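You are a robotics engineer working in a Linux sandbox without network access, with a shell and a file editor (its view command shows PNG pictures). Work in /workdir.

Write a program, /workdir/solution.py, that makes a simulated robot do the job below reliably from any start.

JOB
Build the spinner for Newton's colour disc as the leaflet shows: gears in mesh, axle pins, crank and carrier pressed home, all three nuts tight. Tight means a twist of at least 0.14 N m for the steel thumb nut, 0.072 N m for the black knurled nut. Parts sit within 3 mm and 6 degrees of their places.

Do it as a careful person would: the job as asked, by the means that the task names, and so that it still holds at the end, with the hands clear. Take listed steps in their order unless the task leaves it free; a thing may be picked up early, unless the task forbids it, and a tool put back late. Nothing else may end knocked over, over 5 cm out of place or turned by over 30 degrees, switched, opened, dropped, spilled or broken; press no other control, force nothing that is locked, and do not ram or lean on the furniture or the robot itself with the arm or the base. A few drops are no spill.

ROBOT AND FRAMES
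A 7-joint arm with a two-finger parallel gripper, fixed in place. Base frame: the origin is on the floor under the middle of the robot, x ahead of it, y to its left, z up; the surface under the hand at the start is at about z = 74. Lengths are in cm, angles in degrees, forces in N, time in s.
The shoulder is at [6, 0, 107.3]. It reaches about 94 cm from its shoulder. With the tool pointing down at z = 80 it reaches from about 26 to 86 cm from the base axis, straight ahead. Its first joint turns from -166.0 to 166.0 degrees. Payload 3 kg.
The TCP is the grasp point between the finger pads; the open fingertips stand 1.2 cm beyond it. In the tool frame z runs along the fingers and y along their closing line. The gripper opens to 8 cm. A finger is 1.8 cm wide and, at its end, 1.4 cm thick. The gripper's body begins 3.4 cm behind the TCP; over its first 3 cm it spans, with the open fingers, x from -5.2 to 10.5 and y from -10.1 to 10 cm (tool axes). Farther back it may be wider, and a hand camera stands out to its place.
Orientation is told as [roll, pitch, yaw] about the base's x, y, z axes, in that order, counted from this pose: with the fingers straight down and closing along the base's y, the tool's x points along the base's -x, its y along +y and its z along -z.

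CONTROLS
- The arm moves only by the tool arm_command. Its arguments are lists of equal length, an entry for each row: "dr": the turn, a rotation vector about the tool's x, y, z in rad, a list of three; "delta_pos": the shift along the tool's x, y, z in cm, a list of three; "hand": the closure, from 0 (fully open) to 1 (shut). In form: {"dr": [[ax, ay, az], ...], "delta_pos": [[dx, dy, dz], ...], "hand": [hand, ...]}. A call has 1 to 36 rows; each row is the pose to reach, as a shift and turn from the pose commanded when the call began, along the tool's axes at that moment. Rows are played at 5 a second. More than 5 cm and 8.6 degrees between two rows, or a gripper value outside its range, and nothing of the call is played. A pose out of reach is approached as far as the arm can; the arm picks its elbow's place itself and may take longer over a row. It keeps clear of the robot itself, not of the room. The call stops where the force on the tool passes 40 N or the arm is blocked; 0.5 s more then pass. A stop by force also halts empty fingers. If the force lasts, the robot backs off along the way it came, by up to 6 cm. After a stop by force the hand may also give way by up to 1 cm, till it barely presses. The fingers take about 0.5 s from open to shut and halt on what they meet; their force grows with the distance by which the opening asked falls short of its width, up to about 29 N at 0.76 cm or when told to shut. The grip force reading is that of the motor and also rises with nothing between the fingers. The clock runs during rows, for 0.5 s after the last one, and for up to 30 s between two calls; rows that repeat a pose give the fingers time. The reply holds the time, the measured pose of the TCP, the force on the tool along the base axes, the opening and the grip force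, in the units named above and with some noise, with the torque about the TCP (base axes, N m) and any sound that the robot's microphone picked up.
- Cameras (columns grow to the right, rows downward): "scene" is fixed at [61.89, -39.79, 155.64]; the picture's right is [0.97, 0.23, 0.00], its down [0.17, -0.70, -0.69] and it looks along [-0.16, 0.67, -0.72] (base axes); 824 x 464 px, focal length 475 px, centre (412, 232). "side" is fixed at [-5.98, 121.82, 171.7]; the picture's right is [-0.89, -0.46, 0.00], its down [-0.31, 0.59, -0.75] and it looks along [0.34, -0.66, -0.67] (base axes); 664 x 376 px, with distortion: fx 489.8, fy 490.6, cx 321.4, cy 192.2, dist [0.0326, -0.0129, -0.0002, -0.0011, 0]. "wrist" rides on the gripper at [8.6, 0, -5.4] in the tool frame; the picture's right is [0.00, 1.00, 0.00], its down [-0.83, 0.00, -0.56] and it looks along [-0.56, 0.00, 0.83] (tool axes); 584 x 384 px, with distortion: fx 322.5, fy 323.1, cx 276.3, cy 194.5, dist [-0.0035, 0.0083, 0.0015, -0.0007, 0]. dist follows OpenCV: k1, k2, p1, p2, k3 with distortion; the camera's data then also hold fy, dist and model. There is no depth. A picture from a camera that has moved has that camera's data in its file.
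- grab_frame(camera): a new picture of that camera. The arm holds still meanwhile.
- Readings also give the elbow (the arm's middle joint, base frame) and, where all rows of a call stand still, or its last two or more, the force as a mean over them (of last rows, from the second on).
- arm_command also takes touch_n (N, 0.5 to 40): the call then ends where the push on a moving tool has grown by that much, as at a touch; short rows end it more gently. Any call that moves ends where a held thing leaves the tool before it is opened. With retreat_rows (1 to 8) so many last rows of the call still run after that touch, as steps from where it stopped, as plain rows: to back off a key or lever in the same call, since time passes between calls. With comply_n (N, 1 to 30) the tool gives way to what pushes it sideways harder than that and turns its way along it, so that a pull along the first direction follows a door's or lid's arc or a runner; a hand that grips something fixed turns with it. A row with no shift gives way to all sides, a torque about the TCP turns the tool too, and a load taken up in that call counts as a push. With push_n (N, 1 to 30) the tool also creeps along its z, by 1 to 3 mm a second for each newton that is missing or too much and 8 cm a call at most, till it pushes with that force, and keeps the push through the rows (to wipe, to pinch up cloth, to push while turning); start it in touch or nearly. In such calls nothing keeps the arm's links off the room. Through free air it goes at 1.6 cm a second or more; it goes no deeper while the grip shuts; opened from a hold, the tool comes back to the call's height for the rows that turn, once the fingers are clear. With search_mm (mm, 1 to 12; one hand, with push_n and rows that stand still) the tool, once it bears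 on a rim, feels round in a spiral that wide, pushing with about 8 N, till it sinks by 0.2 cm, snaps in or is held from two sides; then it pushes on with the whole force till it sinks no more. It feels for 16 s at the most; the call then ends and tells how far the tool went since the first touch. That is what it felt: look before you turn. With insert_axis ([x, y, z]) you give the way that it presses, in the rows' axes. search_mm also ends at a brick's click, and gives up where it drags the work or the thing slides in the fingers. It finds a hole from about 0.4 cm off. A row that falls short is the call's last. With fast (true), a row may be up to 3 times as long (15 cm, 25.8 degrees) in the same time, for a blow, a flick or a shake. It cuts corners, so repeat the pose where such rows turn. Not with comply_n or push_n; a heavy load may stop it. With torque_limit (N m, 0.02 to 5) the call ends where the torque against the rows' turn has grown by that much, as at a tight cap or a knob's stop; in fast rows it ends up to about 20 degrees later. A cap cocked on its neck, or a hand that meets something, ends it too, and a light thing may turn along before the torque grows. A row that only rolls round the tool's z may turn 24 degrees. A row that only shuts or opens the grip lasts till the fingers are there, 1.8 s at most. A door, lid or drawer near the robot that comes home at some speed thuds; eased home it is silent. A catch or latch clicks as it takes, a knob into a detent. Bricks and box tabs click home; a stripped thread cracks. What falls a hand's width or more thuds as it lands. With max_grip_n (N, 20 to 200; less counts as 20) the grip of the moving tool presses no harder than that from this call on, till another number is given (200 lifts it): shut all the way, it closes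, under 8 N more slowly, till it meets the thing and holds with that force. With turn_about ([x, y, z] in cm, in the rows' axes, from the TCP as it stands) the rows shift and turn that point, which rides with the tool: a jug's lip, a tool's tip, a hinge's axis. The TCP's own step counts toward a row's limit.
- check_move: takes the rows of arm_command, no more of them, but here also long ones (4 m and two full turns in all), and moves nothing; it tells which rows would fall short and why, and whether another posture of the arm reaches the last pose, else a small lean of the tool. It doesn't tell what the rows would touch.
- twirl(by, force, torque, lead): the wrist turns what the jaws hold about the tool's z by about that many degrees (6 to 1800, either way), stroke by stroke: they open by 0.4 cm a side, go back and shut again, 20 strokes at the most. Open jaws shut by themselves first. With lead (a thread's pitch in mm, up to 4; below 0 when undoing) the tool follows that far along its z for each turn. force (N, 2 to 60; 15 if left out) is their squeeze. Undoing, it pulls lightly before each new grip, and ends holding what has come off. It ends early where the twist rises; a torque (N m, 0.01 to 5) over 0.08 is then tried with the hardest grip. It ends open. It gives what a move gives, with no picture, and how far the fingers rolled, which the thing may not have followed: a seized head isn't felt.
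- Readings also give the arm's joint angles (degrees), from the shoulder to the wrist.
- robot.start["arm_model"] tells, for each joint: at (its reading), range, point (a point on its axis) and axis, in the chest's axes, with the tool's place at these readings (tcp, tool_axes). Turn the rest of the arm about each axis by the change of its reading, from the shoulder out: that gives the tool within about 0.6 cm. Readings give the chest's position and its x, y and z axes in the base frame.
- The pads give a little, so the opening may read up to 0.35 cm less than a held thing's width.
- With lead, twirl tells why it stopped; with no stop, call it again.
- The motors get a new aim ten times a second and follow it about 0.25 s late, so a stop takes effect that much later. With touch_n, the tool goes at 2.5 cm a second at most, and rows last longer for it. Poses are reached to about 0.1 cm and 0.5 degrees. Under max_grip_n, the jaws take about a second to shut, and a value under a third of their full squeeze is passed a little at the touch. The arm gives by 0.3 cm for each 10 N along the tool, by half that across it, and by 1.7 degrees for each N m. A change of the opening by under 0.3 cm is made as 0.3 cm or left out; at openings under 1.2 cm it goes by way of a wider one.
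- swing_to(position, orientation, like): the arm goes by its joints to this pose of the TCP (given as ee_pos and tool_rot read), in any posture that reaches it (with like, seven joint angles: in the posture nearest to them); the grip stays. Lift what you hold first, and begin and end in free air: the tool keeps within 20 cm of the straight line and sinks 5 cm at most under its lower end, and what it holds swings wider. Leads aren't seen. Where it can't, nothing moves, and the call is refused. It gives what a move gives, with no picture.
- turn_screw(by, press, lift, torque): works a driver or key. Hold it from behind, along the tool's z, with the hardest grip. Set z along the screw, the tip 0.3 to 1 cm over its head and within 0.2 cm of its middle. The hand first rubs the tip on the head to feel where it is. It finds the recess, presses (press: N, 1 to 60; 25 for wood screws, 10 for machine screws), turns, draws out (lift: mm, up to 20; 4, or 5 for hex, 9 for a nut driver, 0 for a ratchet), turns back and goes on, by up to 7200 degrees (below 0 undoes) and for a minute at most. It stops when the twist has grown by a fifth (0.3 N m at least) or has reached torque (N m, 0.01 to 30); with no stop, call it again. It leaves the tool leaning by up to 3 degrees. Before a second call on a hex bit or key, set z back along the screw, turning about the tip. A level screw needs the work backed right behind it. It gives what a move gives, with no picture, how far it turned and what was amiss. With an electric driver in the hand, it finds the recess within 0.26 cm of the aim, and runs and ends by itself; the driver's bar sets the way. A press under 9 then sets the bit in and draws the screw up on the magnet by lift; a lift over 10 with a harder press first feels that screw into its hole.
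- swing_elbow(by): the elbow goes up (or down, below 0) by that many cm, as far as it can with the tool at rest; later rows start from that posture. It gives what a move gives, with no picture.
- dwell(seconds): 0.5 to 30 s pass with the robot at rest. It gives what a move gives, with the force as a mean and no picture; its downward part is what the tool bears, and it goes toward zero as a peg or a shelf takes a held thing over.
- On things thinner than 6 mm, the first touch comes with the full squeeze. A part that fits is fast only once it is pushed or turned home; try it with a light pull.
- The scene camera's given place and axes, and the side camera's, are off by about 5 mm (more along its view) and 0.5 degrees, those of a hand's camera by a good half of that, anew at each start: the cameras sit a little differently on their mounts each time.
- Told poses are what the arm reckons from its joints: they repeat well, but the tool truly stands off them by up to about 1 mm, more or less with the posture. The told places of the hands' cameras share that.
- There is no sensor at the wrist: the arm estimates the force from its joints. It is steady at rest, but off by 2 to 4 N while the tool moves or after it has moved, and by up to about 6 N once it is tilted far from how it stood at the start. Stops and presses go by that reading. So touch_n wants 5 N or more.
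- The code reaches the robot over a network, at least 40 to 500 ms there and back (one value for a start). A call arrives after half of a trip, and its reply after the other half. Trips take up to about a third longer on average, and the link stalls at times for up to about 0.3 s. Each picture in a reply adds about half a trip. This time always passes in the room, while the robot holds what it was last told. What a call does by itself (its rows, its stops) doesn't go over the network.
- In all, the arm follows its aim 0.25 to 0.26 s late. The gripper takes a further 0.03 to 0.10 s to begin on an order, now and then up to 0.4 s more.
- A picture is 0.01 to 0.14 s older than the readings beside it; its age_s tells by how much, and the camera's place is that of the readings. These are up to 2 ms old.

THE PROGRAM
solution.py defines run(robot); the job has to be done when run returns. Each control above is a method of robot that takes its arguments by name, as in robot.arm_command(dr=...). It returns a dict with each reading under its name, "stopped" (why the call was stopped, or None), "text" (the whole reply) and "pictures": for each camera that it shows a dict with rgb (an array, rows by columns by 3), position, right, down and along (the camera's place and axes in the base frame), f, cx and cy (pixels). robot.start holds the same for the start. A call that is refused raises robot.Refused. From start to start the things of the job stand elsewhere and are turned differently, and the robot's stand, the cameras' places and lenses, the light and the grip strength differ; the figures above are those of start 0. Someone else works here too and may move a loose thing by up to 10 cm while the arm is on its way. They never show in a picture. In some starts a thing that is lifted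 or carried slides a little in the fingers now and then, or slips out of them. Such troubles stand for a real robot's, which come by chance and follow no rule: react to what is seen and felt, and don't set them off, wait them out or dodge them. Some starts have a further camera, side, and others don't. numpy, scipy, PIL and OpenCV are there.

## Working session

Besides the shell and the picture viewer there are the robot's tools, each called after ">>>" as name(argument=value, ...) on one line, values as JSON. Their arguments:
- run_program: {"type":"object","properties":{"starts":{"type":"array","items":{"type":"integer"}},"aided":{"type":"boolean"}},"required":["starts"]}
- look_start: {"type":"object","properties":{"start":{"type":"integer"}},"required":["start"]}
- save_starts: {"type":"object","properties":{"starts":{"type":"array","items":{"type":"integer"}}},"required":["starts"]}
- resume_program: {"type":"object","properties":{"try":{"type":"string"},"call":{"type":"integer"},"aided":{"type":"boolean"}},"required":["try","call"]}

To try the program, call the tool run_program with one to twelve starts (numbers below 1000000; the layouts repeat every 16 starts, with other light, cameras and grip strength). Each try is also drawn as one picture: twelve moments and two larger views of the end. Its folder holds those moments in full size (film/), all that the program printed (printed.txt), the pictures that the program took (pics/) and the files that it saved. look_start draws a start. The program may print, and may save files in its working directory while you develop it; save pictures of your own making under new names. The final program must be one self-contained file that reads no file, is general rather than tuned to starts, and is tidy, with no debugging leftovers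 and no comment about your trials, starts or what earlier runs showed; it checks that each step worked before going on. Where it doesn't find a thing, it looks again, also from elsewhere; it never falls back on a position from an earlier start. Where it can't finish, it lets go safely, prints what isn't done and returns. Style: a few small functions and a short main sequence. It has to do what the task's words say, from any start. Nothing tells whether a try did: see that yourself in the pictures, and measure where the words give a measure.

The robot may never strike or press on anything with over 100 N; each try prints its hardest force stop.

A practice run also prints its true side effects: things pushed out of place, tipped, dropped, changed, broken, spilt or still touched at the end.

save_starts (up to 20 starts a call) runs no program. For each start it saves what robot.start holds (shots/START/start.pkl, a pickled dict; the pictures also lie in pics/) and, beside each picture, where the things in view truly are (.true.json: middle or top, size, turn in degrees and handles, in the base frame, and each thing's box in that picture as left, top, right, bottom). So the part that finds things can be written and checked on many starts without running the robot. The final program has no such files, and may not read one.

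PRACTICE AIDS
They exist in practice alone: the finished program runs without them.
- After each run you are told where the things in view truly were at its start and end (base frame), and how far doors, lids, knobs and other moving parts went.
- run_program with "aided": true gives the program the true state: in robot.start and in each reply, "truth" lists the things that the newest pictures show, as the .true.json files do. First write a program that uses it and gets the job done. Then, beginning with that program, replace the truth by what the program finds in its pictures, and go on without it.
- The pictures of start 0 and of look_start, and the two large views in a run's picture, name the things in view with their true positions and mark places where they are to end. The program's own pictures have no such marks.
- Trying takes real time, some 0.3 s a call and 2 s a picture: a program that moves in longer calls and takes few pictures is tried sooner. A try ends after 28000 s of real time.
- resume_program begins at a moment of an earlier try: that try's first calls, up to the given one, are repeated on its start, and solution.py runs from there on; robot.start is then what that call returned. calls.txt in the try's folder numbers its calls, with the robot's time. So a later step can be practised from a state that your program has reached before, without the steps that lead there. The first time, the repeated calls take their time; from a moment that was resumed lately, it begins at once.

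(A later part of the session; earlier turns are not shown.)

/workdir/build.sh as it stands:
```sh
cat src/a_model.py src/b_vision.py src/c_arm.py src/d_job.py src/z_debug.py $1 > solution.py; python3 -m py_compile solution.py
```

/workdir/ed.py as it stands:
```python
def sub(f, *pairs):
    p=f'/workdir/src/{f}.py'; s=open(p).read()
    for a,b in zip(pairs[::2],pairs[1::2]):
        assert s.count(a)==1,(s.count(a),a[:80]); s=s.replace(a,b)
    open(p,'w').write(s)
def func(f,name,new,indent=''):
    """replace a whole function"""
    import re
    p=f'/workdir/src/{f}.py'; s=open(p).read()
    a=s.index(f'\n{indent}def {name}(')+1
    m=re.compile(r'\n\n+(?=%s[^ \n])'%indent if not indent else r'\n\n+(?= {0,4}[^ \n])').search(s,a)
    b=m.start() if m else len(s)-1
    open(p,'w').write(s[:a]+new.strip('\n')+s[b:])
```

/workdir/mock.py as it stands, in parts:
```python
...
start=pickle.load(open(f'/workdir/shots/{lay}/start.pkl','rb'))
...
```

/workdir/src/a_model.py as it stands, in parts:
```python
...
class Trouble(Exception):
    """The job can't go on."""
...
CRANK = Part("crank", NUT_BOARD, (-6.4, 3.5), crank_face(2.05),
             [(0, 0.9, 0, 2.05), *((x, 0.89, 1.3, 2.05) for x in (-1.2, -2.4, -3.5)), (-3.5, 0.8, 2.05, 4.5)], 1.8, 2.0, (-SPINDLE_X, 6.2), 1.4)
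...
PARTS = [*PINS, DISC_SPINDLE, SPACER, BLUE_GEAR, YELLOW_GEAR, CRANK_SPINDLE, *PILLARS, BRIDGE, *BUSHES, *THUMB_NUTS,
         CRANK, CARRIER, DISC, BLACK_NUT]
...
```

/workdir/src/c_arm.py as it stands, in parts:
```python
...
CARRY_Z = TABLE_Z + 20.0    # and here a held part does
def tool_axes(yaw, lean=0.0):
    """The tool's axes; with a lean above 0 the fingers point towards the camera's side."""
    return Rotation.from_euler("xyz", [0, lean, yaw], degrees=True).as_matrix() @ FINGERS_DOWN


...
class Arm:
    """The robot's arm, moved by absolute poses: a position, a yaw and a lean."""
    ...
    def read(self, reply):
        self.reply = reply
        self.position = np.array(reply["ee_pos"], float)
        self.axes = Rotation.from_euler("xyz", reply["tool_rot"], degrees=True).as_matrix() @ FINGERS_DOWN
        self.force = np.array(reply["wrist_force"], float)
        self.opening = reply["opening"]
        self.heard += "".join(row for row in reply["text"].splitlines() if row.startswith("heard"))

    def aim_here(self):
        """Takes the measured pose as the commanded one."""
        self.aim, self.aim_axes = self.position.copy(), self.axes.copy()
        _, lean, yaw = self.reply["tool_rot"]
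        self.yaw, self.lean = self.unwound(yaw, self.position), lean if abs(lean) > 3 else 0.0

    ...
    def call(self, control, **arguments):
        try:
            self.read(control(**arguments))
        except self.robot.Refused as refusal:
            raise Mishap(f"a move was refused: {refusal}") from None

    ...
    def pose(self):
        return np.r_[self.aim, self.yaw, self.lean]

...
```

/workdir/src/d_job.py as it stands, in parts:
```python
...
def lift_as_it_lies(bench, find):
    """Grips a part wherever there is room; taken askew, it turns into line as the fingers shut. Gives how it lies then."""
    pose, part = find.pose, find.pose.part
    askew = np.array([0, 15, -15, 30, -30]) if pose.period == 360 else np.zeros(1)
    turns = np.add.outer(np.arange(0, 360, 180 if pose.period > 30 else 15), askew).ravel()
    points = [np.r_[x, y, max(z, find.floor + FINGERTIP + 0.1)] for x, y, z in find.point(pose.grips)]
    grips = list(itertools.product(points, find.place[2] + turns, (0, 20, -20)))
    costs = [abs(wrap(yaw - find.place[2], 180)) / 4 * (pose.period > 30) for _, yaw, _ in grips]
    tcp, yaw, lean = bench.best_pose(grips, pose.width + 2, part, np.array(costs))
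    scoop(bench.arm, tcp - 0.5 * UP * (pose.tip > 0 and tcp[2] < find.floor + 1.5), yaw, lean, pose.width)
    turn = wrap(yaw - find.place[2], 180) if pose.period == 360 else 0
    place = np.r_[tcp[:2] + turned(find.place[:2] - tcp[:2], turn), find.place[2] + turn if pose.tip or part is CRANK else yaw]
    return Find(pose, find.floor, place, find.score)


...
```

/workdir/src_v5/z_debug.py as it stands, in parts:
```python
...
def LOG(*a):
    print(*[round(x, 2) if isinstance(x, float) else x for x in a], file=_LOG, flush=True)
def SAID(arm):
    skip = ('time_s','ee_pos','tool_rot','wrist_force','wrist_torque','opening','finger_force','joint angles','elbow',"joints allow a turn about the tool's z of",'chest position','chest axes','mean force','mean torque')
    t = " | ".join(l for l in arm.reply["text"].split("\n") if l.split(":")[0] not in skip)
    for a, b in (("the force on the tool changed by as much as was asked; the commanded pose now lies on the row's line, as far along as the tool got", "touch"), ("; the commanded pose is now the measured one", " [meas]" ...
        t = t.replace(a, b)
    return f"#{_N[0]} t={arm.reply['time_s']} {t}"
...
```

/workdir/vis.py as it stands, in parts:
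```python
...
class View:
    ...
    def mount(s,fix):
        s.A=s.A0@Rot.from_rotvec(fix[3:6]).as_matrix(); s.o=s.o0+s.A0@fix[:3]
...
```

```bash
cd /workdir && python3 - <<'E'
from ed import *
sub('d_job',"find.place[2] + turn if pose.tip or part is CRANK else yaw]","find.place[2] + turn if pose.period == 360 else yaw]")
E
for s in 49 50 57 59; do echo "-- $s"; grep -A16 "== black nut" runs/020_start$s/log.txt | tail -1 >/dev/null; grep "stroke\|loaded" runs/020_start$s/log.txt | sed 's/  */ /g' | awk -F'[][]' '{split($2,a," "); split($4,b," "); printf "%s/%s ", a[3], b[3]} END {print ""}'; grep "twirl" runs/020_start$s/log.txt | sed 's/  */ /g; s/stops so far: [0-9]*, the hardest at [0-9]* N//' | cut -c1-230; done
```

```text
-- 49
0.27/-1.9 0.19/-1. 0.15/-1.7 0.15/-1.2 0.29/-0.2 0.02/-2.1 0.03/-1. 0.03/-0.9 -0.16/9.5 -0.05/9.1 -0.03/10.9 -0.08/10.7 -0.06/8.1 0.04/9.1 -0.04/11. -0.05/8.5 -0./10.2 -0.04/8.9 -0.18/-0.1 -1.21/28.7 
 twirl [-0.01 -0.09 0.27] [ 0.9 -2.1 -1.9] #362 t=693.0  | fingers rolled: 1060.0 | strokes: 7
 twirl [-0.08 -0.12 0.19] [ 0.4 -1.6 -1. ] #364 t=753.0  | fingers rolled: 900.0 | strokes: 6
 twirl [-0.04 -0.06 0.15] [ 0.1 -2.3 -1.7] #366 t=786.9  | fingers rolled: 223.0 | strokes: 4 | stopped: the twist at the wrist rose to the torque asked for
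 twirl [-0.05 -0.07 0.15] [ 0.2 -2.1 -1.2] #368 t=798.8  | fingers rolled: 2.0 | strokes: 2 | stopped: the twist at the wrist rose to the torque asked for
 twirl [-0.02 -0.1 0.29] [ 0.3 -2. -0.2] #392 t=896.4  | fingers rolled: 1030.0 | strokes: 7
 twirl [-0.09 -0.04 0.02] [-1.5 -2.2 -2.1] #394 t=966.5  | fingers rolled: 1080.0 | strokes: 7
 twirl [-0.11 -0.02 0.03] [ 0.3 -1.4 -1. ] #396 t=989.2  | fingers rolled: 84.0 | strokes: 3 | stopped: the twist at the wrist rose to the torque asked for
 twirl [-0.12 -0.02 0.03] [ 0. -1.3 -0.9] #398 t=1001.4  | fingers rolled: 2.0 | strokes: 2 | stopped: the twist at the wrist rose to the torque asked for
-- 50
0.29/0.2 0.18/0.3 0.08/0.7 0.07/0.4 0.38/1.3 0.24/1.5 0.22/1.3 0.22/-0.5 0.02/11.3 -0.01/9.1 0.08/9.5 -0.02/9.2 0.05/8.4 -0.01/10.5 0.04/11.9 -0.04/11.5 0./10.2 0.04/9.9 -0.15/30.9 
 twirl [-0.02 -0.01 0.29] [ 1. -1.1 0.2] #378 t=967.1 fingers rolled: 1020.0 | strokes: 7
 twirl [-0.06 -0.01 0.18] [ 1. -1. 0.3] #380 t=1027.7 fingers rolled: 900.0 | strokes: 6
 twirl [-0.08 -0.04 0.08] [ 1.2 -0.4 0.7] #382 t=1063.0 fingers rolled: 248.0 | strokes: 4 | stopped: the twist at the wrist rose to the torque asked for
 twirl [-0.08 -0.01 0.07] [-1.1 -0.8 0.4] #384 t=1075.6 fingers rolled: 1.0 | strokes: 2 | stopped: the twist at the wrist rose to the torque asked for
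 twirl [-0.13 -0.06 0.38] [ 0.6 -1.9 1.3] #408 t=1173.1 fingers rolled: 1050.0 | strokes: 7
 twirl [-0.2 -0.05 0.24] [ 0.8 -1.6 1.5] #410 t=1233.5 fingers rolled: 900.0 | strokes: 6
 twirl [-0.22 -0.06 0.22] [ 1. -1.5 1.3] #412 t=1268.7 fingers rolled: 223.0 | strokes: 4 | stopped: the twist at the wrist rose to the torque asked for
 twirl [-0.23 -0.07 0.22] [-0.4 -1.4 -0.5] #414 t=1281.4 fingers rolled: 2.0 | strokes: 2 | stopped: the twist at the wrist rose to the torque asked for
-- 57
0.38/-0.2 0./0.2 0.07/0.1 0.06/1.2 0.18/0.1 -0.14/0. -0.04/-0.1 -0.05/-0.5 -0.12/8.5 -0.03/9.8 -0.07/11.8 -0.08/10.4 0.01/11.2 -0.01/9.5 -0.09/11.4 -0.08/10.6 0./10.9 0.07/10.9 -0.71/1.2 
 twirl [-0.05 0.06 0.38] [ 1.2 0.7 -0.2] #360 t=770.7  | fingers rolled: 1030.0 | strokes: 7
 twirl [-0.03 0.11 0. ] [2.2 0.6 0.2] #362 t=838.6  | fingers rolled: 1080.0 | strokes: 7
 twirl [-0.02 -0. 0.07] [0.7 0.9 0.1] #364 t=860.8  | fingers rolled: 55.0 | strokes: 2 | stopped: the twist at the wrist rose to the torque asked for
 twirl [-0.03 0.01 0.06] [1.3 1.8 1.2] #366 t=873.1  | fingers rolled: 1.0 | strokes: 2 | stopped: the twist at the wrist rose to the torque asked for
 twirl [-0.03 0.05 0.18] [1.4 0.1 0.1] #389 t=968.9  | fingers rolled: 1060.0 | strokes: 7
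 twirl [-0.1 0. -0.14] [ 0.9 -0.6 0. ] #391 t=1037.8  | fingers rolled: 1080.0 | strokes: 7
 twirl [-0.11 0.06 -0.04] [ 0.3 1. -0.1] #393 t=1060.5  | fingers rolled: 56.0 | strokes: 2 | stopped: the twist at the wrist rose to the torque asked for
 twirl [-0.12 0.05 -0.05] [ 1.4 0.1 -0.5] #395 t=1072.4  | fingers rolled: 1.0 | strokes: 2 | stopped: the twist at the wrist rose to the torque asked for
-- 59
0.23/0.1 0.05/-0.5 0.11/1.1 0.12/0.9 0.33/-0.7 0.12/1.2 0.07/-0.5 0.09/-1.6 -0.03/10.6 -0.13/10.6 -0.06/10.1 0.08/11.2 -0.01/11.3 0./10.6 0.07/11.6 -0.03/10.7 0.04/10. 0.02/9.1 -0.31/29.5 
 twirl [0.01 0.05 0.23] [-0.7 0.3 0.1] #422 t=1060.8 fingers rolled: 1040.0 | strokes: 7
 twirl [-0.03 0.05 0.05] [-1.3 0.3 -0.5] #424 t=1131.2 fingers rolled: 1070.0 | strokes: 7
 twirl [-0.01 0.08 0.11] [-2. 1.4 1.1] #426 t=1153.9 fingers rolled: 64.0 | strokes: 3 | stopped: the twist at the wrist rose to the torque asked for
 twirl [0.04 0.07 0.12] [-2.6 -0.2 0.9] #428 t=1166.0 fingers rolled: 2.0 | strokes: 2 | stopped: the twist at the wrist rose to the torque asked for
 twirl [0.05 0.1 0.33] [-1.8 1.8 -0.7] #448 t=1258.6 fingers rolled: 1010.0 | strokes: 7
 twirl [0.06 0.05 0.12] [-2.9 -0.7 1.2] #450 t=1328.2 fingers rolled: 1070.0 | strokes: 7
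 twirl [0.13 0.1 0.07] [-2.3 1.2 -0.5] #452 t=1352.3 fingers rolled: 125.0 | strokes: 3 | stopped: the twist at the wrist rose to the torque asked for
 twirl [0.13 0.09 0.09] [-0.8 -0.2 -1.6] #454 t=1365.0 fingers rolled: 2.0 | strokes: 2 | stopped: the twist at the wrist rose to the torque asked for
```

```bash
cd /workdir && cat > x8.py <<'E'

_play = Arm.play
def play_drop(self, rows, **o):
    f = getattr(self, "drop_in", None)
    if f is None or o or not (rows[-1][2] > CARRY_Z - 0.1 and len(rows) > 3): return _play(self, rows, **o)
    self.drop_in, n = None, int(f * (len(rows) - 1.5))
    total, rows = len(rows), (list(rows) + [rows[-1]] * 3)[:n + 3]
    self.call(self.robot.arm_command, dr=[Rotation.from_matrix(self.aim_axes.T @ tool_axes(*row[3:])).as_rotvec().tolist() for row in rows],
              delta_pos=[((row[:3] - self.aim) @ self.aim_axes).tolist() for row in rows], hand=[1.0] * n + [1 - (self.opening + 0.9) / 8] * (len(rows) - n))
    heard = SAID(self); self.aim_here(); _play(self, [self.pose]); self.opening = 0.0
    LOG("  DROPPED at", rows[n][:3], n, "of", total, heard)
    self.reply["stopped"] = "dropped on purpose"
    return False
Arm.play = play_drop
_pick = pick
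def pick(bench, part):
    _pick(bench, part)
    bench.arm.drop_in = bench.__dict__.setdefault("plan", {}).pop(PARTS.index(part), None)
_assemble = assemble
def assemble(bench):
    rng = np.random.default_rng(int(abs(sum(bench.robot.start["pictures"]["scene"]["position"])) * 1000) + int(1000 * abs(bench.arm.mount[0])))
    first = rng.choice([0, 0, 7, 7, 10])
    bench.plan = {k: round(float(rng.random()), 2) for k in range(18) if k >= first and rng.random() < 0.45}; LOG("PLAN", bench.plan)
    _assemble(bench)
_search = search
def search(bench, part):
    n = bench.__dict__.setdefault("searched", {}); n[part.name] = n.get(part.name, 0) + 1
    if n[part.name] > 5 or bench.arm.reply["time_s"] > 4200: raise Trouble("dev limit")
    return _search(bench, part)
E
sh build.sh x8.py; for l in 2 12; do timeout 250 python3 mock.py $l 2>&1 | tail -3; grep -n "PLAN\|NOT DONE\|TROUBLE\|Traceback\|Error\|END" /tmp/mock/log.txt | cut -c1-200 | head -20; grep MISHAP /tmp/mock/log.txt | grep -v purpose | head -5; done
```

```text
robot s 1966 pics 180 cpu 45
35:PLAN {0: 0.05, 2: 0.18, 4: 0.48, 6: 0.39, 7: 0.42, 9: 0.92, 10: 0.97, 13: 0.35, 15: 0.77, 16: 0.1}
408:END [] #912 t=1965.3 
robot s 1614 pics 147 cpu 37
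36:PLAN {7: 0.0, 11: 0.52, 13: 0.36, 16: 0.42, 17: 0.9}
345:END [] #756 t=1614.0 
```

>>> run_program(starts=[64,65,67,68,69,70,71,74,75,77,78,79], aided=true)

```text
start 64: the program ran to its end; ended at 888 s after 173 calls; force stops 0; side effects: none; picture: runs/021_start64/film.png
truly, at the start (base frame, cm): spinner base middle [54.6, 34.7, 78.6], turned 38.0 degrees; pillar middle [66.0, 16.7, 78.5], turned -148.0 degrees; flanged bush middle [72.4, 6.6, 76.9], turned -148.0 degrees; pillar middle [69.2, 11.6, 78.5], turned -148.0 degrees; flanged bush middle [75.6, 1.5, 76.9], turned -148.0 degrees; orange spacer middle [24.5, 51.1, 76.7], turned -137.0 degrees; crank spindle middle [22.5, 64.3, 79.1], turned -47.0 degrees; disc spindle middle [26.9, 42.4, 78.7], turned -32.0 degrees; blue double gear middle [34.0, 51.9, 77.9], turned -47.0 degrees; yellow double gear middle [29.0, 58.8, 77.9], turned -47.0 degrees; bridge bar middle [36.7, 65.9, 77.5], turned -47.0 degrees; colour disc middle [83.0, 10.4, 77.8], turned -148.0 degrees; axle pin middle [16.3, 59.9, 78.0], turned -137.0 degrees; steel thumb nut middle [60.5, 13.2, 76.9], turned -148.0 degrees; axle pin middle [20.4, 55.5, 78.0], turned -137.0 degrees; steel thumb nut middle [63.7, 8.1, 76.9], turned -148.0 degrees
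truly, at the end (base frame, cm): spinner base middle [54.6, 34.7, 78.6], turned 38.0 degrees; pillar middle [66.0, 16.7, 78.5], turned -148.0 degrees; flanged bush middle [72.4, 6.6, 76.9], turned -148.0 degrees; pillar middle [69.2, 11.6, 78.5], turned -148.0 degrees; flanged bush middle [75.6, 1.5, 76.9], turned -148.0 degrees; orange spacer middle [24.5, 51.1, 76.7], turned -137.0 degrees; crank spindle middle [22.5, 64.3, 79.1], turned -47.0 degrees; disc spindle middle [26.9, 42.4, 78.7], turned -32.0 degrees; blue double gear middle [34.1, 51.9, 77.9], turned -47.0 degrees; yellow double gear middle [29.0, 58.8, 77.9], turned -47.0 degrees; bridge bar middle [36.7, 65.9, 77.5], turned -47.0 degrees; colour disc middle [83.0, 10.4, 77.8], turned -148.0 degrees; axle pin middle [16.3, 59.9, 78.0], turned -137.0 degrees; steel thumb nut middle [60.5, 13.2, 76.9], turned -148.0 degrees; axle pin middle [33.1, 44.3, 76.3], turned -169.0 degrees; steel thumb nut middle [63.7, 8.1, 76.9], turned -148.0 degrees
Not done: the axle pin was not found. Still to fit: axle pin, axle pin, disc spindle, spacer, blue gear, yellow gear, crank spindle, pillar, pillar, bridge, bush, bush, thumb nut, thumb nut, crank, carrier, colour disc, black nut

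start 65: the program ran to its end; ended at 756 s after 338 calls; force stops 0; side effects: none; picture: runs/021_start65/film.png
truly, at the start (base frame, cm): spinner base middle [56.6, 41.0, 78.6], turned -121.0 degrees; pillar middle [67.8, 24.1, 78.5], turned -123.0 degrees; flanged bush middle [77.8, 17.5, 76.9], turned -123.0 degrees; pillar middle [72.8, 20.8, 78.5], turned -123.0 degrees; flanged bush middle [82.9, 14.2, 76.9], turned -123.0 degrees; orange spacer middle [26.1, 54.4, 76.7], turned -131.0 degrees; crank spindle middle [22.8, 67.3, 79.1], turned -41.0 degrees; disc spindle middle [30.9, 50.1, 79.1], turned -41.0 degrees; blue double gear middle [35.5, 56.1, 77.9], turned -41.0 degrees; yellow double gear middle [29.8, 62.5, 77.9], turned -41.0 degrees; bridge bar middle [36.7, 70.3, 77.5], turned -41.0 degrees; colour disc middle [86.0, 25.4, 77.8], turned -123.0 degrees; axle pin middle [17.1, 62.4, 78.0], turned -131.0 degrees; steel thumb nut middle [64.2, 18.7, 76.9], turned -123.0 degrees; axle pin middle [21.6, 58.4, 78.0], turned -131.0 degrees; steel thumb nut middle [69.3, 15.4, 76.9], turned -123.0 degrees
truly, at the end (base frame, cm): 
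Not done: dev limit. Still to fit: bush, bush, thumb nut, thumb nut, crank, carrier, colour disc, black nut

start 67: the program ran to its end; ended at 727 s after 286 calls; force stops 0; side effects: none; picture: runs/021_start67/film.png
truly, at the start (base frame, cm): spinner base middle [46.3, 43.3, 78.6], turned 64.0 degrees; pillar middle [55.8, 20.0, 78.5], turned -131.0 degrees; flanged bush middle [64.9, 12.1, 76.9], turned -131.0 degrees; pillar middle [60.3, 16.1, 78.5], turned -131.0 degrees; flanged bush middle [69.4, 8.2, 76.9], turned -131.0 degrees; orange spacer middle [16.4, 54.3, 76.7], turned -146.0 degrees; crank spindle middle [16.6, 67.6, 79.1], turned -56.0 degrees; disc spindle middle [20.0, 48.9, 79.1], turned -56.0 degrees; blue double gear middle [26.0, 53.5, 77.9], turned -56.0 degrees; yellow double gear middle [22.1, 61.1, 77.9], turned -56.0 degrees; bridge bar middle [30.8, 66.9, 77.5], turned -56.0 degrees; colour disc middle [74.0, 18.7, 77.8], turned -131.0 degrees; axle pin middle [9.8, 64.3, 78.0], turned -146.0 degrees; steel thumb nut middle [51.5, 15.1, 76.9], turned -131.0 degrees; axle pin middle [13.1, 59.3, 78.0], turned -146.0 degrees; steel thumb nut middle [56.1, 11.2, 76.9], turned -131.0 degrees
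truly, at the end (base frame, cm): spinner base middle [46.3, 43.3, 78.6], turned 64.0 degrees; pillar middle [55.8, 20.0, 78.5], turned -131.0 degrees; flanged bush middle [64.9, 12.1, 76.9], turned -131.0 degrees; pillar middle [60.3, 16.1, 78.5], turned -131.0 degrees; flanged bush middle [69.4, 8.2, 76.9], turned -131.0 degrees; orange spacer middle [45.5, 41.5, 78.4], turned -176.0 degrees; crank spindle middle [33.8, 39.6, 77.0], turned 87.0 degrees; disc spindle middle [48.9, 48.8, 79.6], turned -86.0 degrees; blue double gear middle [47.2, 45.1, 78.9], turned 40.0 degrees; yellow double gear middle [45.5, 41.5, 79.9], turned -169.0 degrees; bridge bar middle [30.9, 66.9, 77.5], turned -56.0 degrees; colour disc middle [74.0, 18.7, 77.8], turned -131.0 degrees; axle pin middle [45.4, 41.5, 78.5], turned 150.0 degrees; steel thumb nut middle [51.5, 15.1, 76.9], turned -131.0 degrees; axle pin middle [47.1, 45.1, 78.5], turned -142.0 degrees; steel thumb nut middle [56.1, 11.2, 76.9], turned -131.0 degrees
Not done: the crank spindle was not found. Still to fit: crank spindle, pillar, pillar, bridge, bush, bush, thumb nut, thumb nut, crank, carrier, colour disc, black nut

start 68: the program ran to its end; ended at 2556 s after 901 calls; force stops 0; side effects: none; picture: runs/021_start68/film.png
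truly, at the start (base frame, cm): spinner base middle [50.7, 39.7, 78.6], turned 27.0 degrees; pillar middle [64.6, 21.9, 78.5], turned -146.0 degrees; flanged bush middle [71.3, 11.9, 76.9], turned -146.0 degrees; pillar middle [67.9, 16.9, 78.5], turned -146.0 degrees; flanged bush middle [74.6, 6.9, 76.9], turned -146.0 degrees; orange spacer middle [15.1, 54.0, 76.7], turned -140.0 degrees; crank spindle middle [13.9, 67.2, 79.1], turned -50.0 degrees; disc spindle middle [19.3, 49.0, 79.1], turned -50.0 degrees; blue double gear middle [24.7, 54.1, 77.9], turned -50.0 degrees; yellow double gear middle [20.1, 61.3, 77.9], turned -50.0 degrees; bridge bar middle [28.2, 68.0, 77.5], turned -50.0 degrees; colour disc middle [81.8, 15.9, 77.8], turned -146.0 degrees; axle pin middle [7.5, 63.2, 78.0], turned -140.0 degrees; steel thumb nut middle [59.2, 18.3, 76.9], turned -146.0 degrees; axle pin middle [11.3, 58.6, 78.0], turned -140.0 degrees; steel thumb nut middle [62.5, 13.3, 76.9], turned -146.0 degrees
truly, at the end (base frame, cm): spinner base middle [50.6, 39.5, 78.6], turned 27.0 degrees; pillar middle [60.4, 44.6, 79.0], turned -130.0 degrees; flanged bush middle [56.1, 42.5, 82.1], turned 6.0 degrees; pillar middle [40.8, 34.5, 79.0], turned -164.0 degrees; flanged bush middle [45.2, 36.8, 82.0], turned 140.0 degrees; crank spindle middle [45.2, 36.8, 79.6], turned -138.0 degrees; disc spindle middle [56.1, 42.4, 79.7], turned -158.0 degrees; blue double gear middle [52.4, 40.6, 78.9], turned 53.0 degrees; yellow double gear middle [48.8, 38.6, 79.8], turned -160.0 degrees; bridge bar middle [50.6, 39.6, 81.6], turned -153.0 degrees; colour disc middle [56.1, 42.5, 85.7], turned 178.0 degrees; axle pin middle [48.8, 38.6, 78.5], turned -149.0 degrees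; steel thumb nut middle [60.4, 44.6, 82.6], turned 78.0 degrees; axle pin middle [52.4, 40.5, 78.5], turned -171.0 degrees; steel thumb nut middle [40.8, 34.5, 82.6], turned -168.0 degrees; red crank middle [43.7, 35.9, 85.2], turned 28.0 degrees

start 69: the program ran to its end; ended at 498 s after 280 calls; force stops 0; side effects: none; picture: runs/021_start69/film.png
truly, at the start (base frame, cm): spinner base middle [47.3, 53.9, 78.6], turned -58.0 degrees; pillar middle [58.0, 29.1, 78.5], turned -144.0 degrees; flanged bush middle [65.1, 19.4, 76.9], turned -144.0 degrees; pillar middle [61.5, 24.2, 78.5], turned -144.0 degrees; flanged bush middle [68.6, 14.5, 76.9], turned -144.0 degrees; orange spacer middle [20.1, 65.9, 76.7], turned -126.0 degrees; crank spindle middle [15.6, 78.4, 79.1], turned -36.0 degrees; disc spindle middle [25.4, 62.1, 79.1], turned -36.0 degrees; blue double gear middle [29.4, 68.5, 77.9], turned -36.0 degrees; yellow double gear middle [23.1, 74.2, 77.9], turned -36.0 degrees; bridge bar middle [29.2, 82.8, 77.5], turned -36.0 degrees; colour disc middle [75.4, 23.8, 77.8], turned -144.0 degrees; axle pin middle [10.4, 72.9, 78.0], turned -126.0 degrees; steel thumb nut middle [52.8, 25.3, 76.9], turned -144.0 degrees; axle pin middle [15.3, 69.4, 78.0], turned -126.0 degrees; steel thumb nut middle [56.3, 20.4, 76.9], turned -144.0 degrees
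truly, at the end (base frame, cm): spinner base middle [47.3, 53.9, 78.6], turned -58.0 degrees; pillar middle [53.1, 44.6, 79.0], turned -111.0 degrees; flanged bush middle [65.1, 19.4, 76.9], turned -144.0 degrees; pillar middle [40.2, 67.2, 74.7], turned -58.0 degrees; flanged bush middle [68.6, 14.5, 76.9], turned -144.0 degrees; orange spacer middle [46.3, 55.6, 78.4], turned -160.0 degrees; crank spindle middle [44.1, 59.1, 79.6], turned -45.0 degrees; disc spindle middle [50.5, 48.8, 79.6], turned -56.0 degrees; blue double gear middle [48.3, 52.2, 78.8], turned -34.0 degrees; yellow double gear middle [46.3, 55.6, 79.9], turned -30.0 degrees; bridge bar middle [29.6, 82.5, 77.5], turned -39.0 degrees; colour disc middle [75.4, 23.8, 77.8], turned -144.0 degrees; axle pin middle [46.3, 55.7, 78.5], turned -133.0 degrees; steel thumb nut middle [52.7, 25.3, 76.9], turned -144.0 degrees; axle pin middle [48.4, 52.2, 78.5], turned -166.0 degrees; steel thumb nut middle [56.3, 20.4, 76.9], turned -144.0 degrees
Not done: the arm did not reach its pose. Still to fit: pillar, bridge, bush, bush, thumb nut, thumb nut, crank, carrier, colour disc, black nut

start 70: the program ran to its end; ended at 1955 s after 383 calls; force stops 0; side effects: none; picture: runs/021_start70/film.png
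truly, at the start (base frame, cm): spinner base middle [43.7, 50.6, 78.6], turned 128.0 degrees; pillar middle [54.1, 26.8, 78.5], turned -132.0 degrees; flanged bush middle [63.0, 18.7, 76.9], turned -132.0 degrees; pillar middle [58.6, 22.8, 78.5], turned -132.0 degrees; flanged bush middle [67.4, 14.7, 76.9], turned -132.0 degrees; orange spacer middle [8.5, 59.6, 76.7], turned -123.0 degrees; crank spindle middle [3.4, 71.9, 79.1], turned -33.0 degrees; disc spindle middle [14.0, 56.1, 79.1], turned -33.0 degrees; blue double gear middle [17.7, 62.6, 77.9], turned -33.0 degrees; yellow double gear middle [11.1, 68.1, 77.9], turned -33.0 degrees; bridge bar middle [16.9, 76.9, 77.5], turned -33.0 degrees; colour disc middle [72.3, 25.1, 77.8], turned -132.0 degrees; axle pin middle [-1.5, 66.2, 78.0], turned -123.0 degrees; steel thumb nut middle [49.8, 22.0, 76.9], turned -132.0 degrees; axle pin middle [3.5, 62.9, 78.0], turned -123.0 degrees; steel thumb nut middle [54.2, 18.0, 76.9], turned -132.0 degrees
truly, at the end (base frame, cm): spinner base middle [43.7, 50.6, 78.6], turned 128.0 degrees; pillar middle [54.1, 26.8, 78.5], turned -132.0 degrees; flanged bush middle [63.0, 18.7, 76.9], turned -132.0 degrees; pillar middle [58.6, 22.8, 78.5], turned -132.0 degrees; flanged bush middle [67.4, 14.7, 76.9], turned -132.0 degrees; orange spacer middle [8.5, 59.6, 76.7], turned -123.0 degrees; crank spindle middle [3.4, 71.9, 79.1], turned -33.0 degrees; disc spindle middle [14.0, 56.0, 79.1], turned -33.0 degrees; blue double gear middle [17.7, 62.6, 77.9], turned -33.0 degrees; yellow double gear middle [11.1, 68.1, 77.9], turned -33.0 degrees; bridge bar middle [16.8, 76.9, 77.5], turned -33.0 degrees; colour disc middle [72.3, 25.1, 77.8], turned -132.0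 degrees; axle pin middle [-1.5, 66.2, 78.0], turned -128.0 degrees; steel thumb nut middle [49.8, 22.0, 76.9], turned -132.0 degrees; axle pin middle [42.5, 52.2, 78.5], turned -64.0 degrees; steel thumb nut middle [54.2, 18.0, 76.9], turned -132.0 degrees
Not done: the axle pin was not found. Still to fit: axle pin, disc spindle, spacer, blue gear, yellow gear, crank spindle, pillar, pillar, bridge, bush, bush, thumb nut, thumb nut, crank, carrier, colour disc, black nut

start 71: the program ran to its end; ended at 2712 s after 851 calls; force stops 0; side effects: none; picture: runs/021_start71/film.png
truly, at the start (base frame, cm): spinner base middle [41.9, 38.6, 78.6], turned 18.0 degrees; pillar middle [59.0, 18.6, 78.5], turned -120.0 degrees; flanged bush middle [69.4, 12.7, 76.9], turned -120.0 degrees; pillar middle [64.2, 15.7, 78.5], turned -120.0 degrees; flanged bush middle [74.7, 9.7, 76.9], turned -120.0 degrees; orange spacer middle [14.5, 55.7, 76.7], turned -138.0 degrees; crank spindle middle [12.6, 68.9, 79.1], turned -48.0 degrees; disc spindle middle [18.9, 50.9, 79.1], turned -48.0 degrees; blue double gear middle [24.1, 56.3, 77.9], turned -48.0 degrees; yellow double gear middle [19.1, 63.2, 77.9], turned -48.0 degrees; bridge bar middle [26.9, 70.3, 77.5], turned -48.0 degrees; colour disc middle [77.1, 21.0, 77.8], turned -120.0 degrees; axle pin middle [6.4, 64.5, 78.0], turned -138.0 degrees; steel thumb nut middle [55.8, 13.0, 76.9], turned -120.0 degrees; axle pin middle [10.5, 60.1, 78.0], turned -138.0 degrees; steel thumb nut middle [61.0, 10.0, 76.9], turned -120.0 degrees
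truly, at the end (base frame, cm): spinner base middle [41.9, 38.6, 78.6], turned 18.0 degrees; pillar middle [52.4, 41.9, 79.0], turned -118.0 degrees; flanged bush middle [47.8, 40.5, 82.1], turned -162.0 degrees; pillar middle [31.4, 35.3, 79.0], turned -147.0 degrees; flanged bush middle [36.2, 36.8, 82.0], turned -163.0 degrees; orange spacer middle [40.0, 38.0, 78.4], turned 164.0 degrees; crank spindle middle [36.1, 36.8, 79.7], turned -137.0 degrees; disc spindle middle [47.7, 40.5, 79.7], turned -120.0 degrees; blue double gear middle [43.8, 39.3, 78.9], turned 51.0 degrees; yellow double gear middle [40.0, 38.0, 79.9], turned -162.0 degrees; bridge bar middle [42.0, 38.6, 81.6], turned -163.0 degrees; colour disc middle [77.1, 21.0, 77.8], turned -120.0 degrees; axle pin middle [40.0, 38.0, 78.5], turned 101.0 degrees; steel thumb nut middle [52.4, 16.7, 75.0], turned -11.0 degrees; axle pin middle [43.8, 39.2, 78.5], turned 168.0 degrees; steel thumb nut middle [61.0, 10.0, 76.9], turned -120.0 degrees
Not done: the thumb nut was not found. Still to fit: thumb nut, thumb nut, crank, carrier, colour disc, black nut

start 74: the program ran to its end; ended at 502 s after 160 calls; force stops 0; side effects: sp output on the floor; picture: runs/021_start74/film.png
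truly, at the start (base frame, cm): spinner base middle [54.9, 46.9, 78.6], turned -54.0 degrees; pillar middle [60.7, 20.0, 78.5], turned -129.0 degrees; flanged bush middle [70.0, 12.5, 76.9], turned -129.0 degrees; pillar middle [65.4, 16.2, 78.5], turned -129.0 degrees; flanged bush middle [74.7, 8.7, 76.9], turned -129.0 degrees; orange spacer middle [21.8, 60.5, 76.7], turned -138.0 degrees; crank spindle middle [20.0, 73.7, 79.1], turned -48.0 degrees; disc spindle middle [26.1, 55.6, 79.1], turned -48.0 degrees; blue double gear middle [31.4, 61.0, 77.9], turned -48.0 degrees; yellow double gear middle [26.5, 68.0, 77.9], turned -48.0 degrees; bridge bar middle [34.3, 75.0, 77.5], turned -48.0 degrees; colour disc middle [78.9, 19.4, 77.8], turned -129.0 degrees; axle pin middle [13.8, 69.4, 78.0], turned -138.0 degrees; steel thumb nut middle [56.6, 15.0, 76.9], turned -129.0 degrees; axle pin middle [17.8, 65.0, 78.0], turned -138.0 degrees; steel thumb nut middle [61.3, 11.2, 76.9], turned -129.0 degrees
truly, at the end (base frame, cm): spinner base middle [54.9, 46.9, 78.6], turned -54.0 degrees; pillar middle [60.7, 20.0, 78.5], turned -129.0 degrees; flanged bush middle [70.0, 12.5, 76.9], turned -129.0 degrees; pillar middle [65.4, 16.2, 78.5], turned -129.0 degrees; flanged bush middle [74.7, 8.7, 76.9], turned -129.0 degrees; orange spacer middle [21.8, 60.5, 76.7], turned -138.0 degrees; crank spindle middle [20.1, 73.6, 79.1], turned -48.0 degrees; disc spindle middle [-8.9, 60.1, 1.2], turned 167.0 degrees; blue double gear middle [31.4, 61.0, 77.9], turned -48.0 degrees; yellow double gear middle [26.4, 68.0, 77.9], turned -48.0 degrees; bridge bar middle [34.3, 75.0, 77.5], turned -48.0 degrees; colour disc middle [78.9, 19.4, 77.8], turned -129.0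 degrees; axle pin middle [53.8, 48.5, 78.5], turned 152.0 degrees; steel thumb nut middle [56.6, 15.0, 76.9], turned -129.0 degrees; axle pin middle [56.1, 45.3, 78.5], turned -178.0 degrees; steel thumb nut middle [61.3, 11.2, 76.9], turned -129.0 degrees
Not done: the disc spindle was not found. Still to fit: disc spindle, spacer, blue gear, yellow gear, crank spindle, pillar, pillar, bridge, bush, bush, thumb nut, thumb nut, crank, carrier, colour disc, black nut

start 75: the program ran to its end; ended at 1758 s after 658 calls; force stops 1, the hardest at 40 N; side effects: none; picture: runs/021_start75/film.png
truly, at the start (base frame, cm): spinner base middle [62.1, 37.1, 78.6], turned -148.0 degrees; pillar middle [61.3, 12.4, 78.5], turned -132.0 degrees; flanged bush middle [70.2, 4.3, 76.9], turned -132.0 degrees; pillar middle [65.8, 8.3, 78.5], turned -132.0 degrees; flanged bush middle [74.7, 0.3, 76.9], turned -132.0 degrees; orange spacer middle [19.6, 50.9, 76.7], turned -127.0 degrees; crank spindle middle [15.3, 63.5, 79.1], turned -37.0 degrees; disc spindle middle [44.6, 51.8, 75.2], turned -168.0 degrees; blue double gear middle [28.9, 53.3, 77.9], turned -37.0 degrees; yellow double gear middle [22.7, 59.2, 77.9], turned -37.0 degrees; bridge bar middle [29.0, 67.6, 77.5], turned -37.0 degrees; colour disc middle [79.5, 10.8, 77.8], turned -132.0 degrees; axle pin middle [10.0, 58.1, 78.0], turned -127.0 degrees; steel thumb nut middle [57.0, 7.6, 76.9], turned -132.0 degrees; axle pin middle [14.8, 54.5, 78.0], turned -127.0 degrees; steel thumb nut middle [61.4, 3.5, 76.9], turned -132.0 degrees
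truly, at the end (base frame, cm): spinner base middle [62.2, 37.1, 78.6], turned -147.0 degrees; pillar middle [52.9, 31.1, 79.0], turned -103.0 degrees; flanged bush middle [57.1, 33.8, 82.0], turned -147.0 degrees; pillar middle [71.5, 43.0, 79.0], turned -130.0 degrees; flanged bush middle [67.2, 40.4, 82.0], turned -147.0 degrees; orange spacer middle [63.8, 38.2, 78.4], turned -152.0 degrees; crank spindle middle [67.3, 40.4, 79.7], turned -107.0 degrees; disc spindle middle [57.1, 33.8, 79.6], turned -12.0 degrees; blue double gear middle [60.5, 36.0, 78.8], turned -116.0 degrees; yellow double gear middle [63.8, 38.1, 79.8], turned -122.0 degrees; bridge bar middle [62.2, 37.1, 81.6], turned -147.0 degrees; colour disc middle [79.5, 10.8, 77.8], turned -132.0 degrees; axle pin middle [63.9, 38.2, 78.5], turned -162.0 degrees; steel thumb nut middle [52.9, 31.1, 82.6], turned -160.0 degrees; axle pin middle [60.5, 36.0, 78.5], turned 179.0 degrees; steel thumb nut middle [71.4, 43.0, 82.6], turned 173.0 degrees
Not done: the arm did not reach its pose. Still to fit: carrier, colour disc, black nut
The bench is not tidy: the arm did not reach its pose.

start 77: the program ran to its end; ended at 1317 s after 343 calls; force stops 0; side effects: none; picture: runs/021_start77/film.png
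truly, at the start (base frame, cm): spinner base middle [69.1, 44.1, 78.6], turned -151.0 degrees; pillar middle [70.2, 21.9, 78.5], turned -134.0 degrees; flanged bush middle [78.8, 13.6, 76.9], turned -134.0 degrees; pillar middle [74.5, 17.7, 78.5], turned -134.0 degrees; flanged bush middle [83.2, 9.4, 76.9], turned -134.0 degrees; orange spacer middle [33.2, 57.6, 76.7], turned -138.0 degrees; crank spindle middle [31.5, 70.8, 79.1], turned -48.0 degrees; disc spindle middle [34.4, 49.6, 78.7], turned 167.0 degrees; blue double gear middle [42.8, 58.1, 77.9], turned -48.0 degrees; yellow double gear middle [37.9, 65.1, 77.9], turned -48.0 degrees; bridge bar middle [45.7, 72.1, 77.5], turned -48.0 degrees; colour disc middle [88.3, 19.8, 77.8], turned -134.0 degrees; axle pin middle [25.2, 66.6, 78.0], turned -138.0 degrees; steel thumb nut middle [65.7, 17.2, 76.9], turned -134.0 degrees; axle pin middle [29.2, 62.1, 78.0], turned -138.0 degrees; steel thumb nut middle [70.0, 13.0, 76.9], turned -134.0 degrees
truly, at the end (base frame, cm): spinner base middle [60.4, 38.5, 78.6], turned -148.0 degrees; pillar middle [70.2, 21.9, 78.5], turned -134.0 degrees; flanged bush middle [78.8, 13.6, 76.9], turned -134.0 degrees; pillar middle [74.5, 17.7, 78.5], turned -134.0 degrees; flanged bush middle [83.2, 9.4, 76.9], turned -134.0 degrees; orange spacer middle [33.2, 57.5, 76.7], turned -138.0 degrees; crank spindle middle [31.5, 70.8, 79.1], turned -48.0 degrees; disc spindle middle [34.4, 49.6, 78.7], turned 167.0 degrees; blue double gear middle [43.5, 58.2, 78.5], turned -51.0 degrees; yellow double gear middle [38.0, 65.1, 77.9], turned -46.0 degrees; bridge bar middle [45.8, 72.1, 77.5], turned -48.0 degrees; colour disc middle [88.3, 19.8, 77.8], turned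 -134.0 degrees; axle pin middle [67.4, 54.3, 74.6], turned 63.0 degrees; steel thumb nut middle [65.7, 17.2, 76.9], turned -134.0 degrees; axle pin middle [58.7, 37.4, 78.5], turned -80.0 degrees; steel thumb nut middle [70.0, 13.0, 76.9], turned -134.0 degrees
Not done: dev limit. Still to fit: axle pin, disc spindle, spacer, blue gear, yellow gear, crank spindle, pillar, pillar, bridge, bush, bush, thumb nut, thumb nut, crank, carrier, colour disc, black nut

start 78: the program ran to its end; ended at 1641 s after 742 calls; force stops 0; side effects: none; picture: runs/021_start78/film.png
truly, at the start (base frame, cm): spinner base middle [56.5, 43.2, 78.6], turned -77.0 degrees; pillar middle [70.0, 22.0, 78.5], turned -129.0 degrees; flanged bush middle [79.3, 14.4, 76.9], turned -129.0 degrees; pillar middle [74.6, 18.2, 78.5], turned -129.0 degrees; flanged bush middle [83.9, 10.6, 76.9], turned -129.0 degrees; orange spacer middle [20.4, 51.4, 76.7], turned -138.0 degrees; crank spindle middle [18.6, 64.6, 79.1], turned -48.0 degrees; disc spindle middle [24.7, 46.6, 79.1], turned -48.0 degrees; blue double gear middle [30.0, 52.0, 77.9], turned -48.0 degrees; yellow double gear middle [25.0, 59.0, 77.9], turned -48.0 degrees; bridge bar middle [32.8, 66.0, 77.5], turned -48.0 degrees; colour disc middle [88.2, 21.4, 77.8], turned -129.0 degrees; axle pin middle [12.4, 60.4, 78.0], turned -138.0 degrees; steel thumb nut middle [65.9, 17.0, 76.9], turned -129.0 degrees; axle pin middle [16.4, 55.9, 78.0], turned -138.0 degrees; steel thumb nut middle [70.5, 13.2, 76.9], turned -129.0 degrees
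truly, at the end (base frame, cm): spinner base middle [56.6, 43.2, 78.6], turned -77.0 degrees; pillar middle [59.0, 32.5, 79.0], turned -107.0 degrees; pillar middle [54.2, 54.0, 79.0], turned -109.0 degrees; flanged bush middle [55.3, 49.3, 82.0], turned -100.0 degrees; orange spacer middle [56.1, 45.2, 78.4], turned -179.0 degrees; crank spindle middle [55.3, 49.2, 79.7], turned -65.0 degrees; disc spindle middle [57.9, 37.3, 79.6], turned -157.0 degrees; blue double gear middle [57.1, 41.3, 78.9], turned -20.0 degrees; yellow double gear middle [56.1, 45.2, 79.9], turned -60.0 degrees; bridge bar middle [56.6, 43.3, 81.6], turned -77.0 degrees; colour disc middle [58.0, 37.3, 85.7], turned 142.0 degrees; axle pin middle [56.1, 45.2, 78.5], turned 144.0 degrees; steel thumb nut middle [59.0, 32.5, 82.6], turned -78.0 degrees; axle pin middle [57.1, 41.3, 78.5], turned 174.0 degrees; steel thumb nut middle [54.2, 54.0, 82.6], turned -107.0 degrees; red crank middle [55.1, 51.0, 85.2], turned -79.0 degrees

start 79: the program ran to its end; ended at 1576 s after 584 calls; force stops 0; side effects: none; picture: runs/021_start79/film.png
truly, at the start (base frame, cm): spinner base middle [55.2, 45.5, 78.6], turned -98.0 degrees; pillar middle [63.3, 17.8, 78.5], turned -123.0 degrees; flanged bush middle [73.4, 11.2, 76.9], turned -123.0 degrees; pillar middle [68.4, 14.5, 78.5], turned -123.0 degrees; flanged bush middle [78.4, 8.0, 76.9], turned -123.0 degrees; orange spacer middle [25.1, 61.0, 76.7], turned -142.0 degrees; crank spindle middle [24.2, 74.2, 79.1], turned -52.0 degrees; disc spindle middle [21.0, 45.2, 75.0], turned -59.0 degrees; blue double gear middle [34.7, 60.9, 77.9], turned -52.0 degrees; yellow double gear middle [30.2, 68.2, 77.9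], turned -52.0 degrees; bridge bar middle [38.5, 74.7, 77.5], turned -52.0 degrees; colour disc middle [81.5, 19.1, 77.8], turned -123.0 degrees; axle pin middle [17.7, 70.4, 78.0], turned -142.0 degrees; steel thumb nut middle [59.8, 12.4, 76.9], turned -123.0 degrees; axle pin middle [21.4, 65.7, 78.0], turned -142.0 degrees; steel thumb nut middle [64.8, 9.1, 76.9], turned -123.0 degrees
truly, at the end (base frame, cm): spinner base middle [55.2, 45.5, 78.6], turned -98.0 degrees; pillar middle [53.8, 34.6, 79.0], turned -98.0 degrees; flanged bush middle [73.6, 11.0, 76.9], turned -123.0 degrees; pillar middle [64.8, 28.2, 74.7], turned 142.0 degrees; flanged bush middle [78.6, 7.7, 76.9], turned -123.0 degrees; orange spacer middle [55.4, 47.5, 78.4], turned -118.0 degrees; crank spindle middle [56.0, 51.5, 79.6], turned -85.0 degrees; disc spindle middle [54.4, 39.5, 79.6], turned -53.0 degrees; blue double gear middle [54.9, 43.5, 78.9], turned -65.0 degrees; yellow double gear middle [55.4, 47.5, 79.9], turned -99.0 degrees; bridge bar middle [38.5, 74.7, 77.5], turned -52.0 degrees; colour disc middle [81.8, 18.8, 77.8], turned -123.0 degrees; axle pin middle [55.4, 47.5, 78.5], turned 4.0 degrees; steel thumb nut middle [60.0, 12.2, 76.9], turned -124.0 degrees; axle pin middle [54.9, 43.5, 78.5], turned 20.0 degrees; steel thumb nut middle [65.1, 8.9, 76.9], turned -124.0 degrees
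Not done: dev limit. Still to fit: pillar, bridge, bush, bush, thumb nut, thumb nut, crank, carrier, colour disc, black nut
```

```bash
cd /workdir && cat > st.py <<'E'
import sys,glob,re
for f in sorted(glob.glob(f'runs/{sys.argv[1]}*/log.txt')):
    L=open(f).read().split('\n'); part=None; out=[]; 
    for i,l in enumerate(L,1):
        if l.startswith('=='): part=l.split(' #')[0][3:]
        if 'DROPPED' in l: m=re.search(r'\] (\d+) of (\d+)',l); out.append(f"{part}@{i}({m[1]}/{m[2]})")
        if 'left the tool' in l and 'MISHAP' in l or 'has left the fingers' in l: out.append(f"NATURAL {part}@{i}")
        if l.startswith('NOT DONE'): out.append(f"FAIL@{i}")
    print(f.split('/')[1][-3:].strip('t'),' '.join(out))
E
python3 st.py 021; v() { sh lg2.sh 021_start$1 $2 $3 | cut -c1-175 | grep -v "carry\|press\|wiggle\|^[0-9]* == " | head -${4:-12}; echo; }; v 64 32 999 6; v 70 30 999 22
```

```text
64 axle pin@32(7/20) FAIL@71
65 bush@138(11/15) FAIL@166
67 axle pin@27(11/18) yellow gear@105(13/16) crank spindle@125(12/20) FAIL@145
68 axle pin@36(19/23) blue gear@95(2/15) crank spindle@128(17/21) bridge@179(11/17) bush@203(13/16) bush@224(3/19) thumb nut@243(7/13) carrier@292(8/13) black nut@321(7/18)
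69 pillar@114(17/20) FAIL@132
70 axle pin@29(17/20) NATURAL axle pin@58 FAIL@138
71 thumb nut@164(7/14) NATURAL thumb nut@173 FAIL@332
74 disc spindle@49(15/18) FAIL@80
75 NATURAL pillar@145 bush@186(3/19) crank@239(1/17) carrier@269(6/10) FAIL@290
77 axle pin@35(3/19) NATURAL axle pin@57 axle pin@98(16/22) FAIL@133
78 bush@163(4/22) carrier@226(1/9) colour disc@252(2/14) black nut@275(4/16)
79 axle pin@61(12/20) axle pin@93(17/21) disc spindle@134(1/16) spacer@153(9/16) pillar@204(0/10) pillar@225(11/20) FAIL@255
32 DROPPED at [32.99 48.71 85.28] 7 of 20 #46 t=127.4
  (22 leads; last 96 74.0 [57.9 63.62 142.5] 0.48)
71 NOT DONE the axle pin was not found
72 END [] #173 t=888.0

  (1 leads; last 96 76.45 [43.46 52.15 352.5] 0.51)
33 examine [43.26 51.83 346.5] | 0: +2.70 0.15 | 96: +2.70 0.60 TRUE [-1.5, 66.2, 78.0] tilt 0 [42.8, 52.1, 77.3] tilt 96
34 scoop [0.05 0. 0.4] 0.46 of 0.6 yaw 112 lean 0 #52 t=142.9
36 lay [44.11 47.82 77.95] 139.17 0.46
37 lower [-0.01 0.08 1.5] [0.5 -1.3 -0.9] #54 t=152.4 touch
38 examine [44.09 47.98 192.] | 0: +0.90 0.11 | 96: +2.70 0.62 TRUE [-1.5, 66.2, 78.0] tilt 0 [44.8, 48.2, 77.3] tilt 96
39 scoop [0.01 0.01 -0.] 0.49 of 0.6 yaw 140 lean 45 #67 t=208.1
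41 set down True [3.21 61.61 79.77] yaw -15 lean -51 of -51 0.49
49 lower [0.01 0.07 0.47] [0.3 -0.7 -0.9] #92 t=255.8 touch
58 MISHAP stopped in row 4: the held thing left the tool [2.48 64.51 82.98] 0.0 #109 t=281.1 the held thing left the tool 
  (21 leads; last 96 74.0 [5.91 90.55 172.5] 0.39)
94 scoop [-0.03 0.03 0.04] 0.0 of 0.6 yaw 53 lean 0 #230 t=1010.6
95 MISHAP the fingers missed their hold [13.62 38.49 77.09] 0.0 #230 t=1010.6
  (23 leads; last 96 74.0 [5.62 50.81 322.5] 0.41)
138 NOT DONE the axle pin was not found
139 END [] #383 t=1954.7
```

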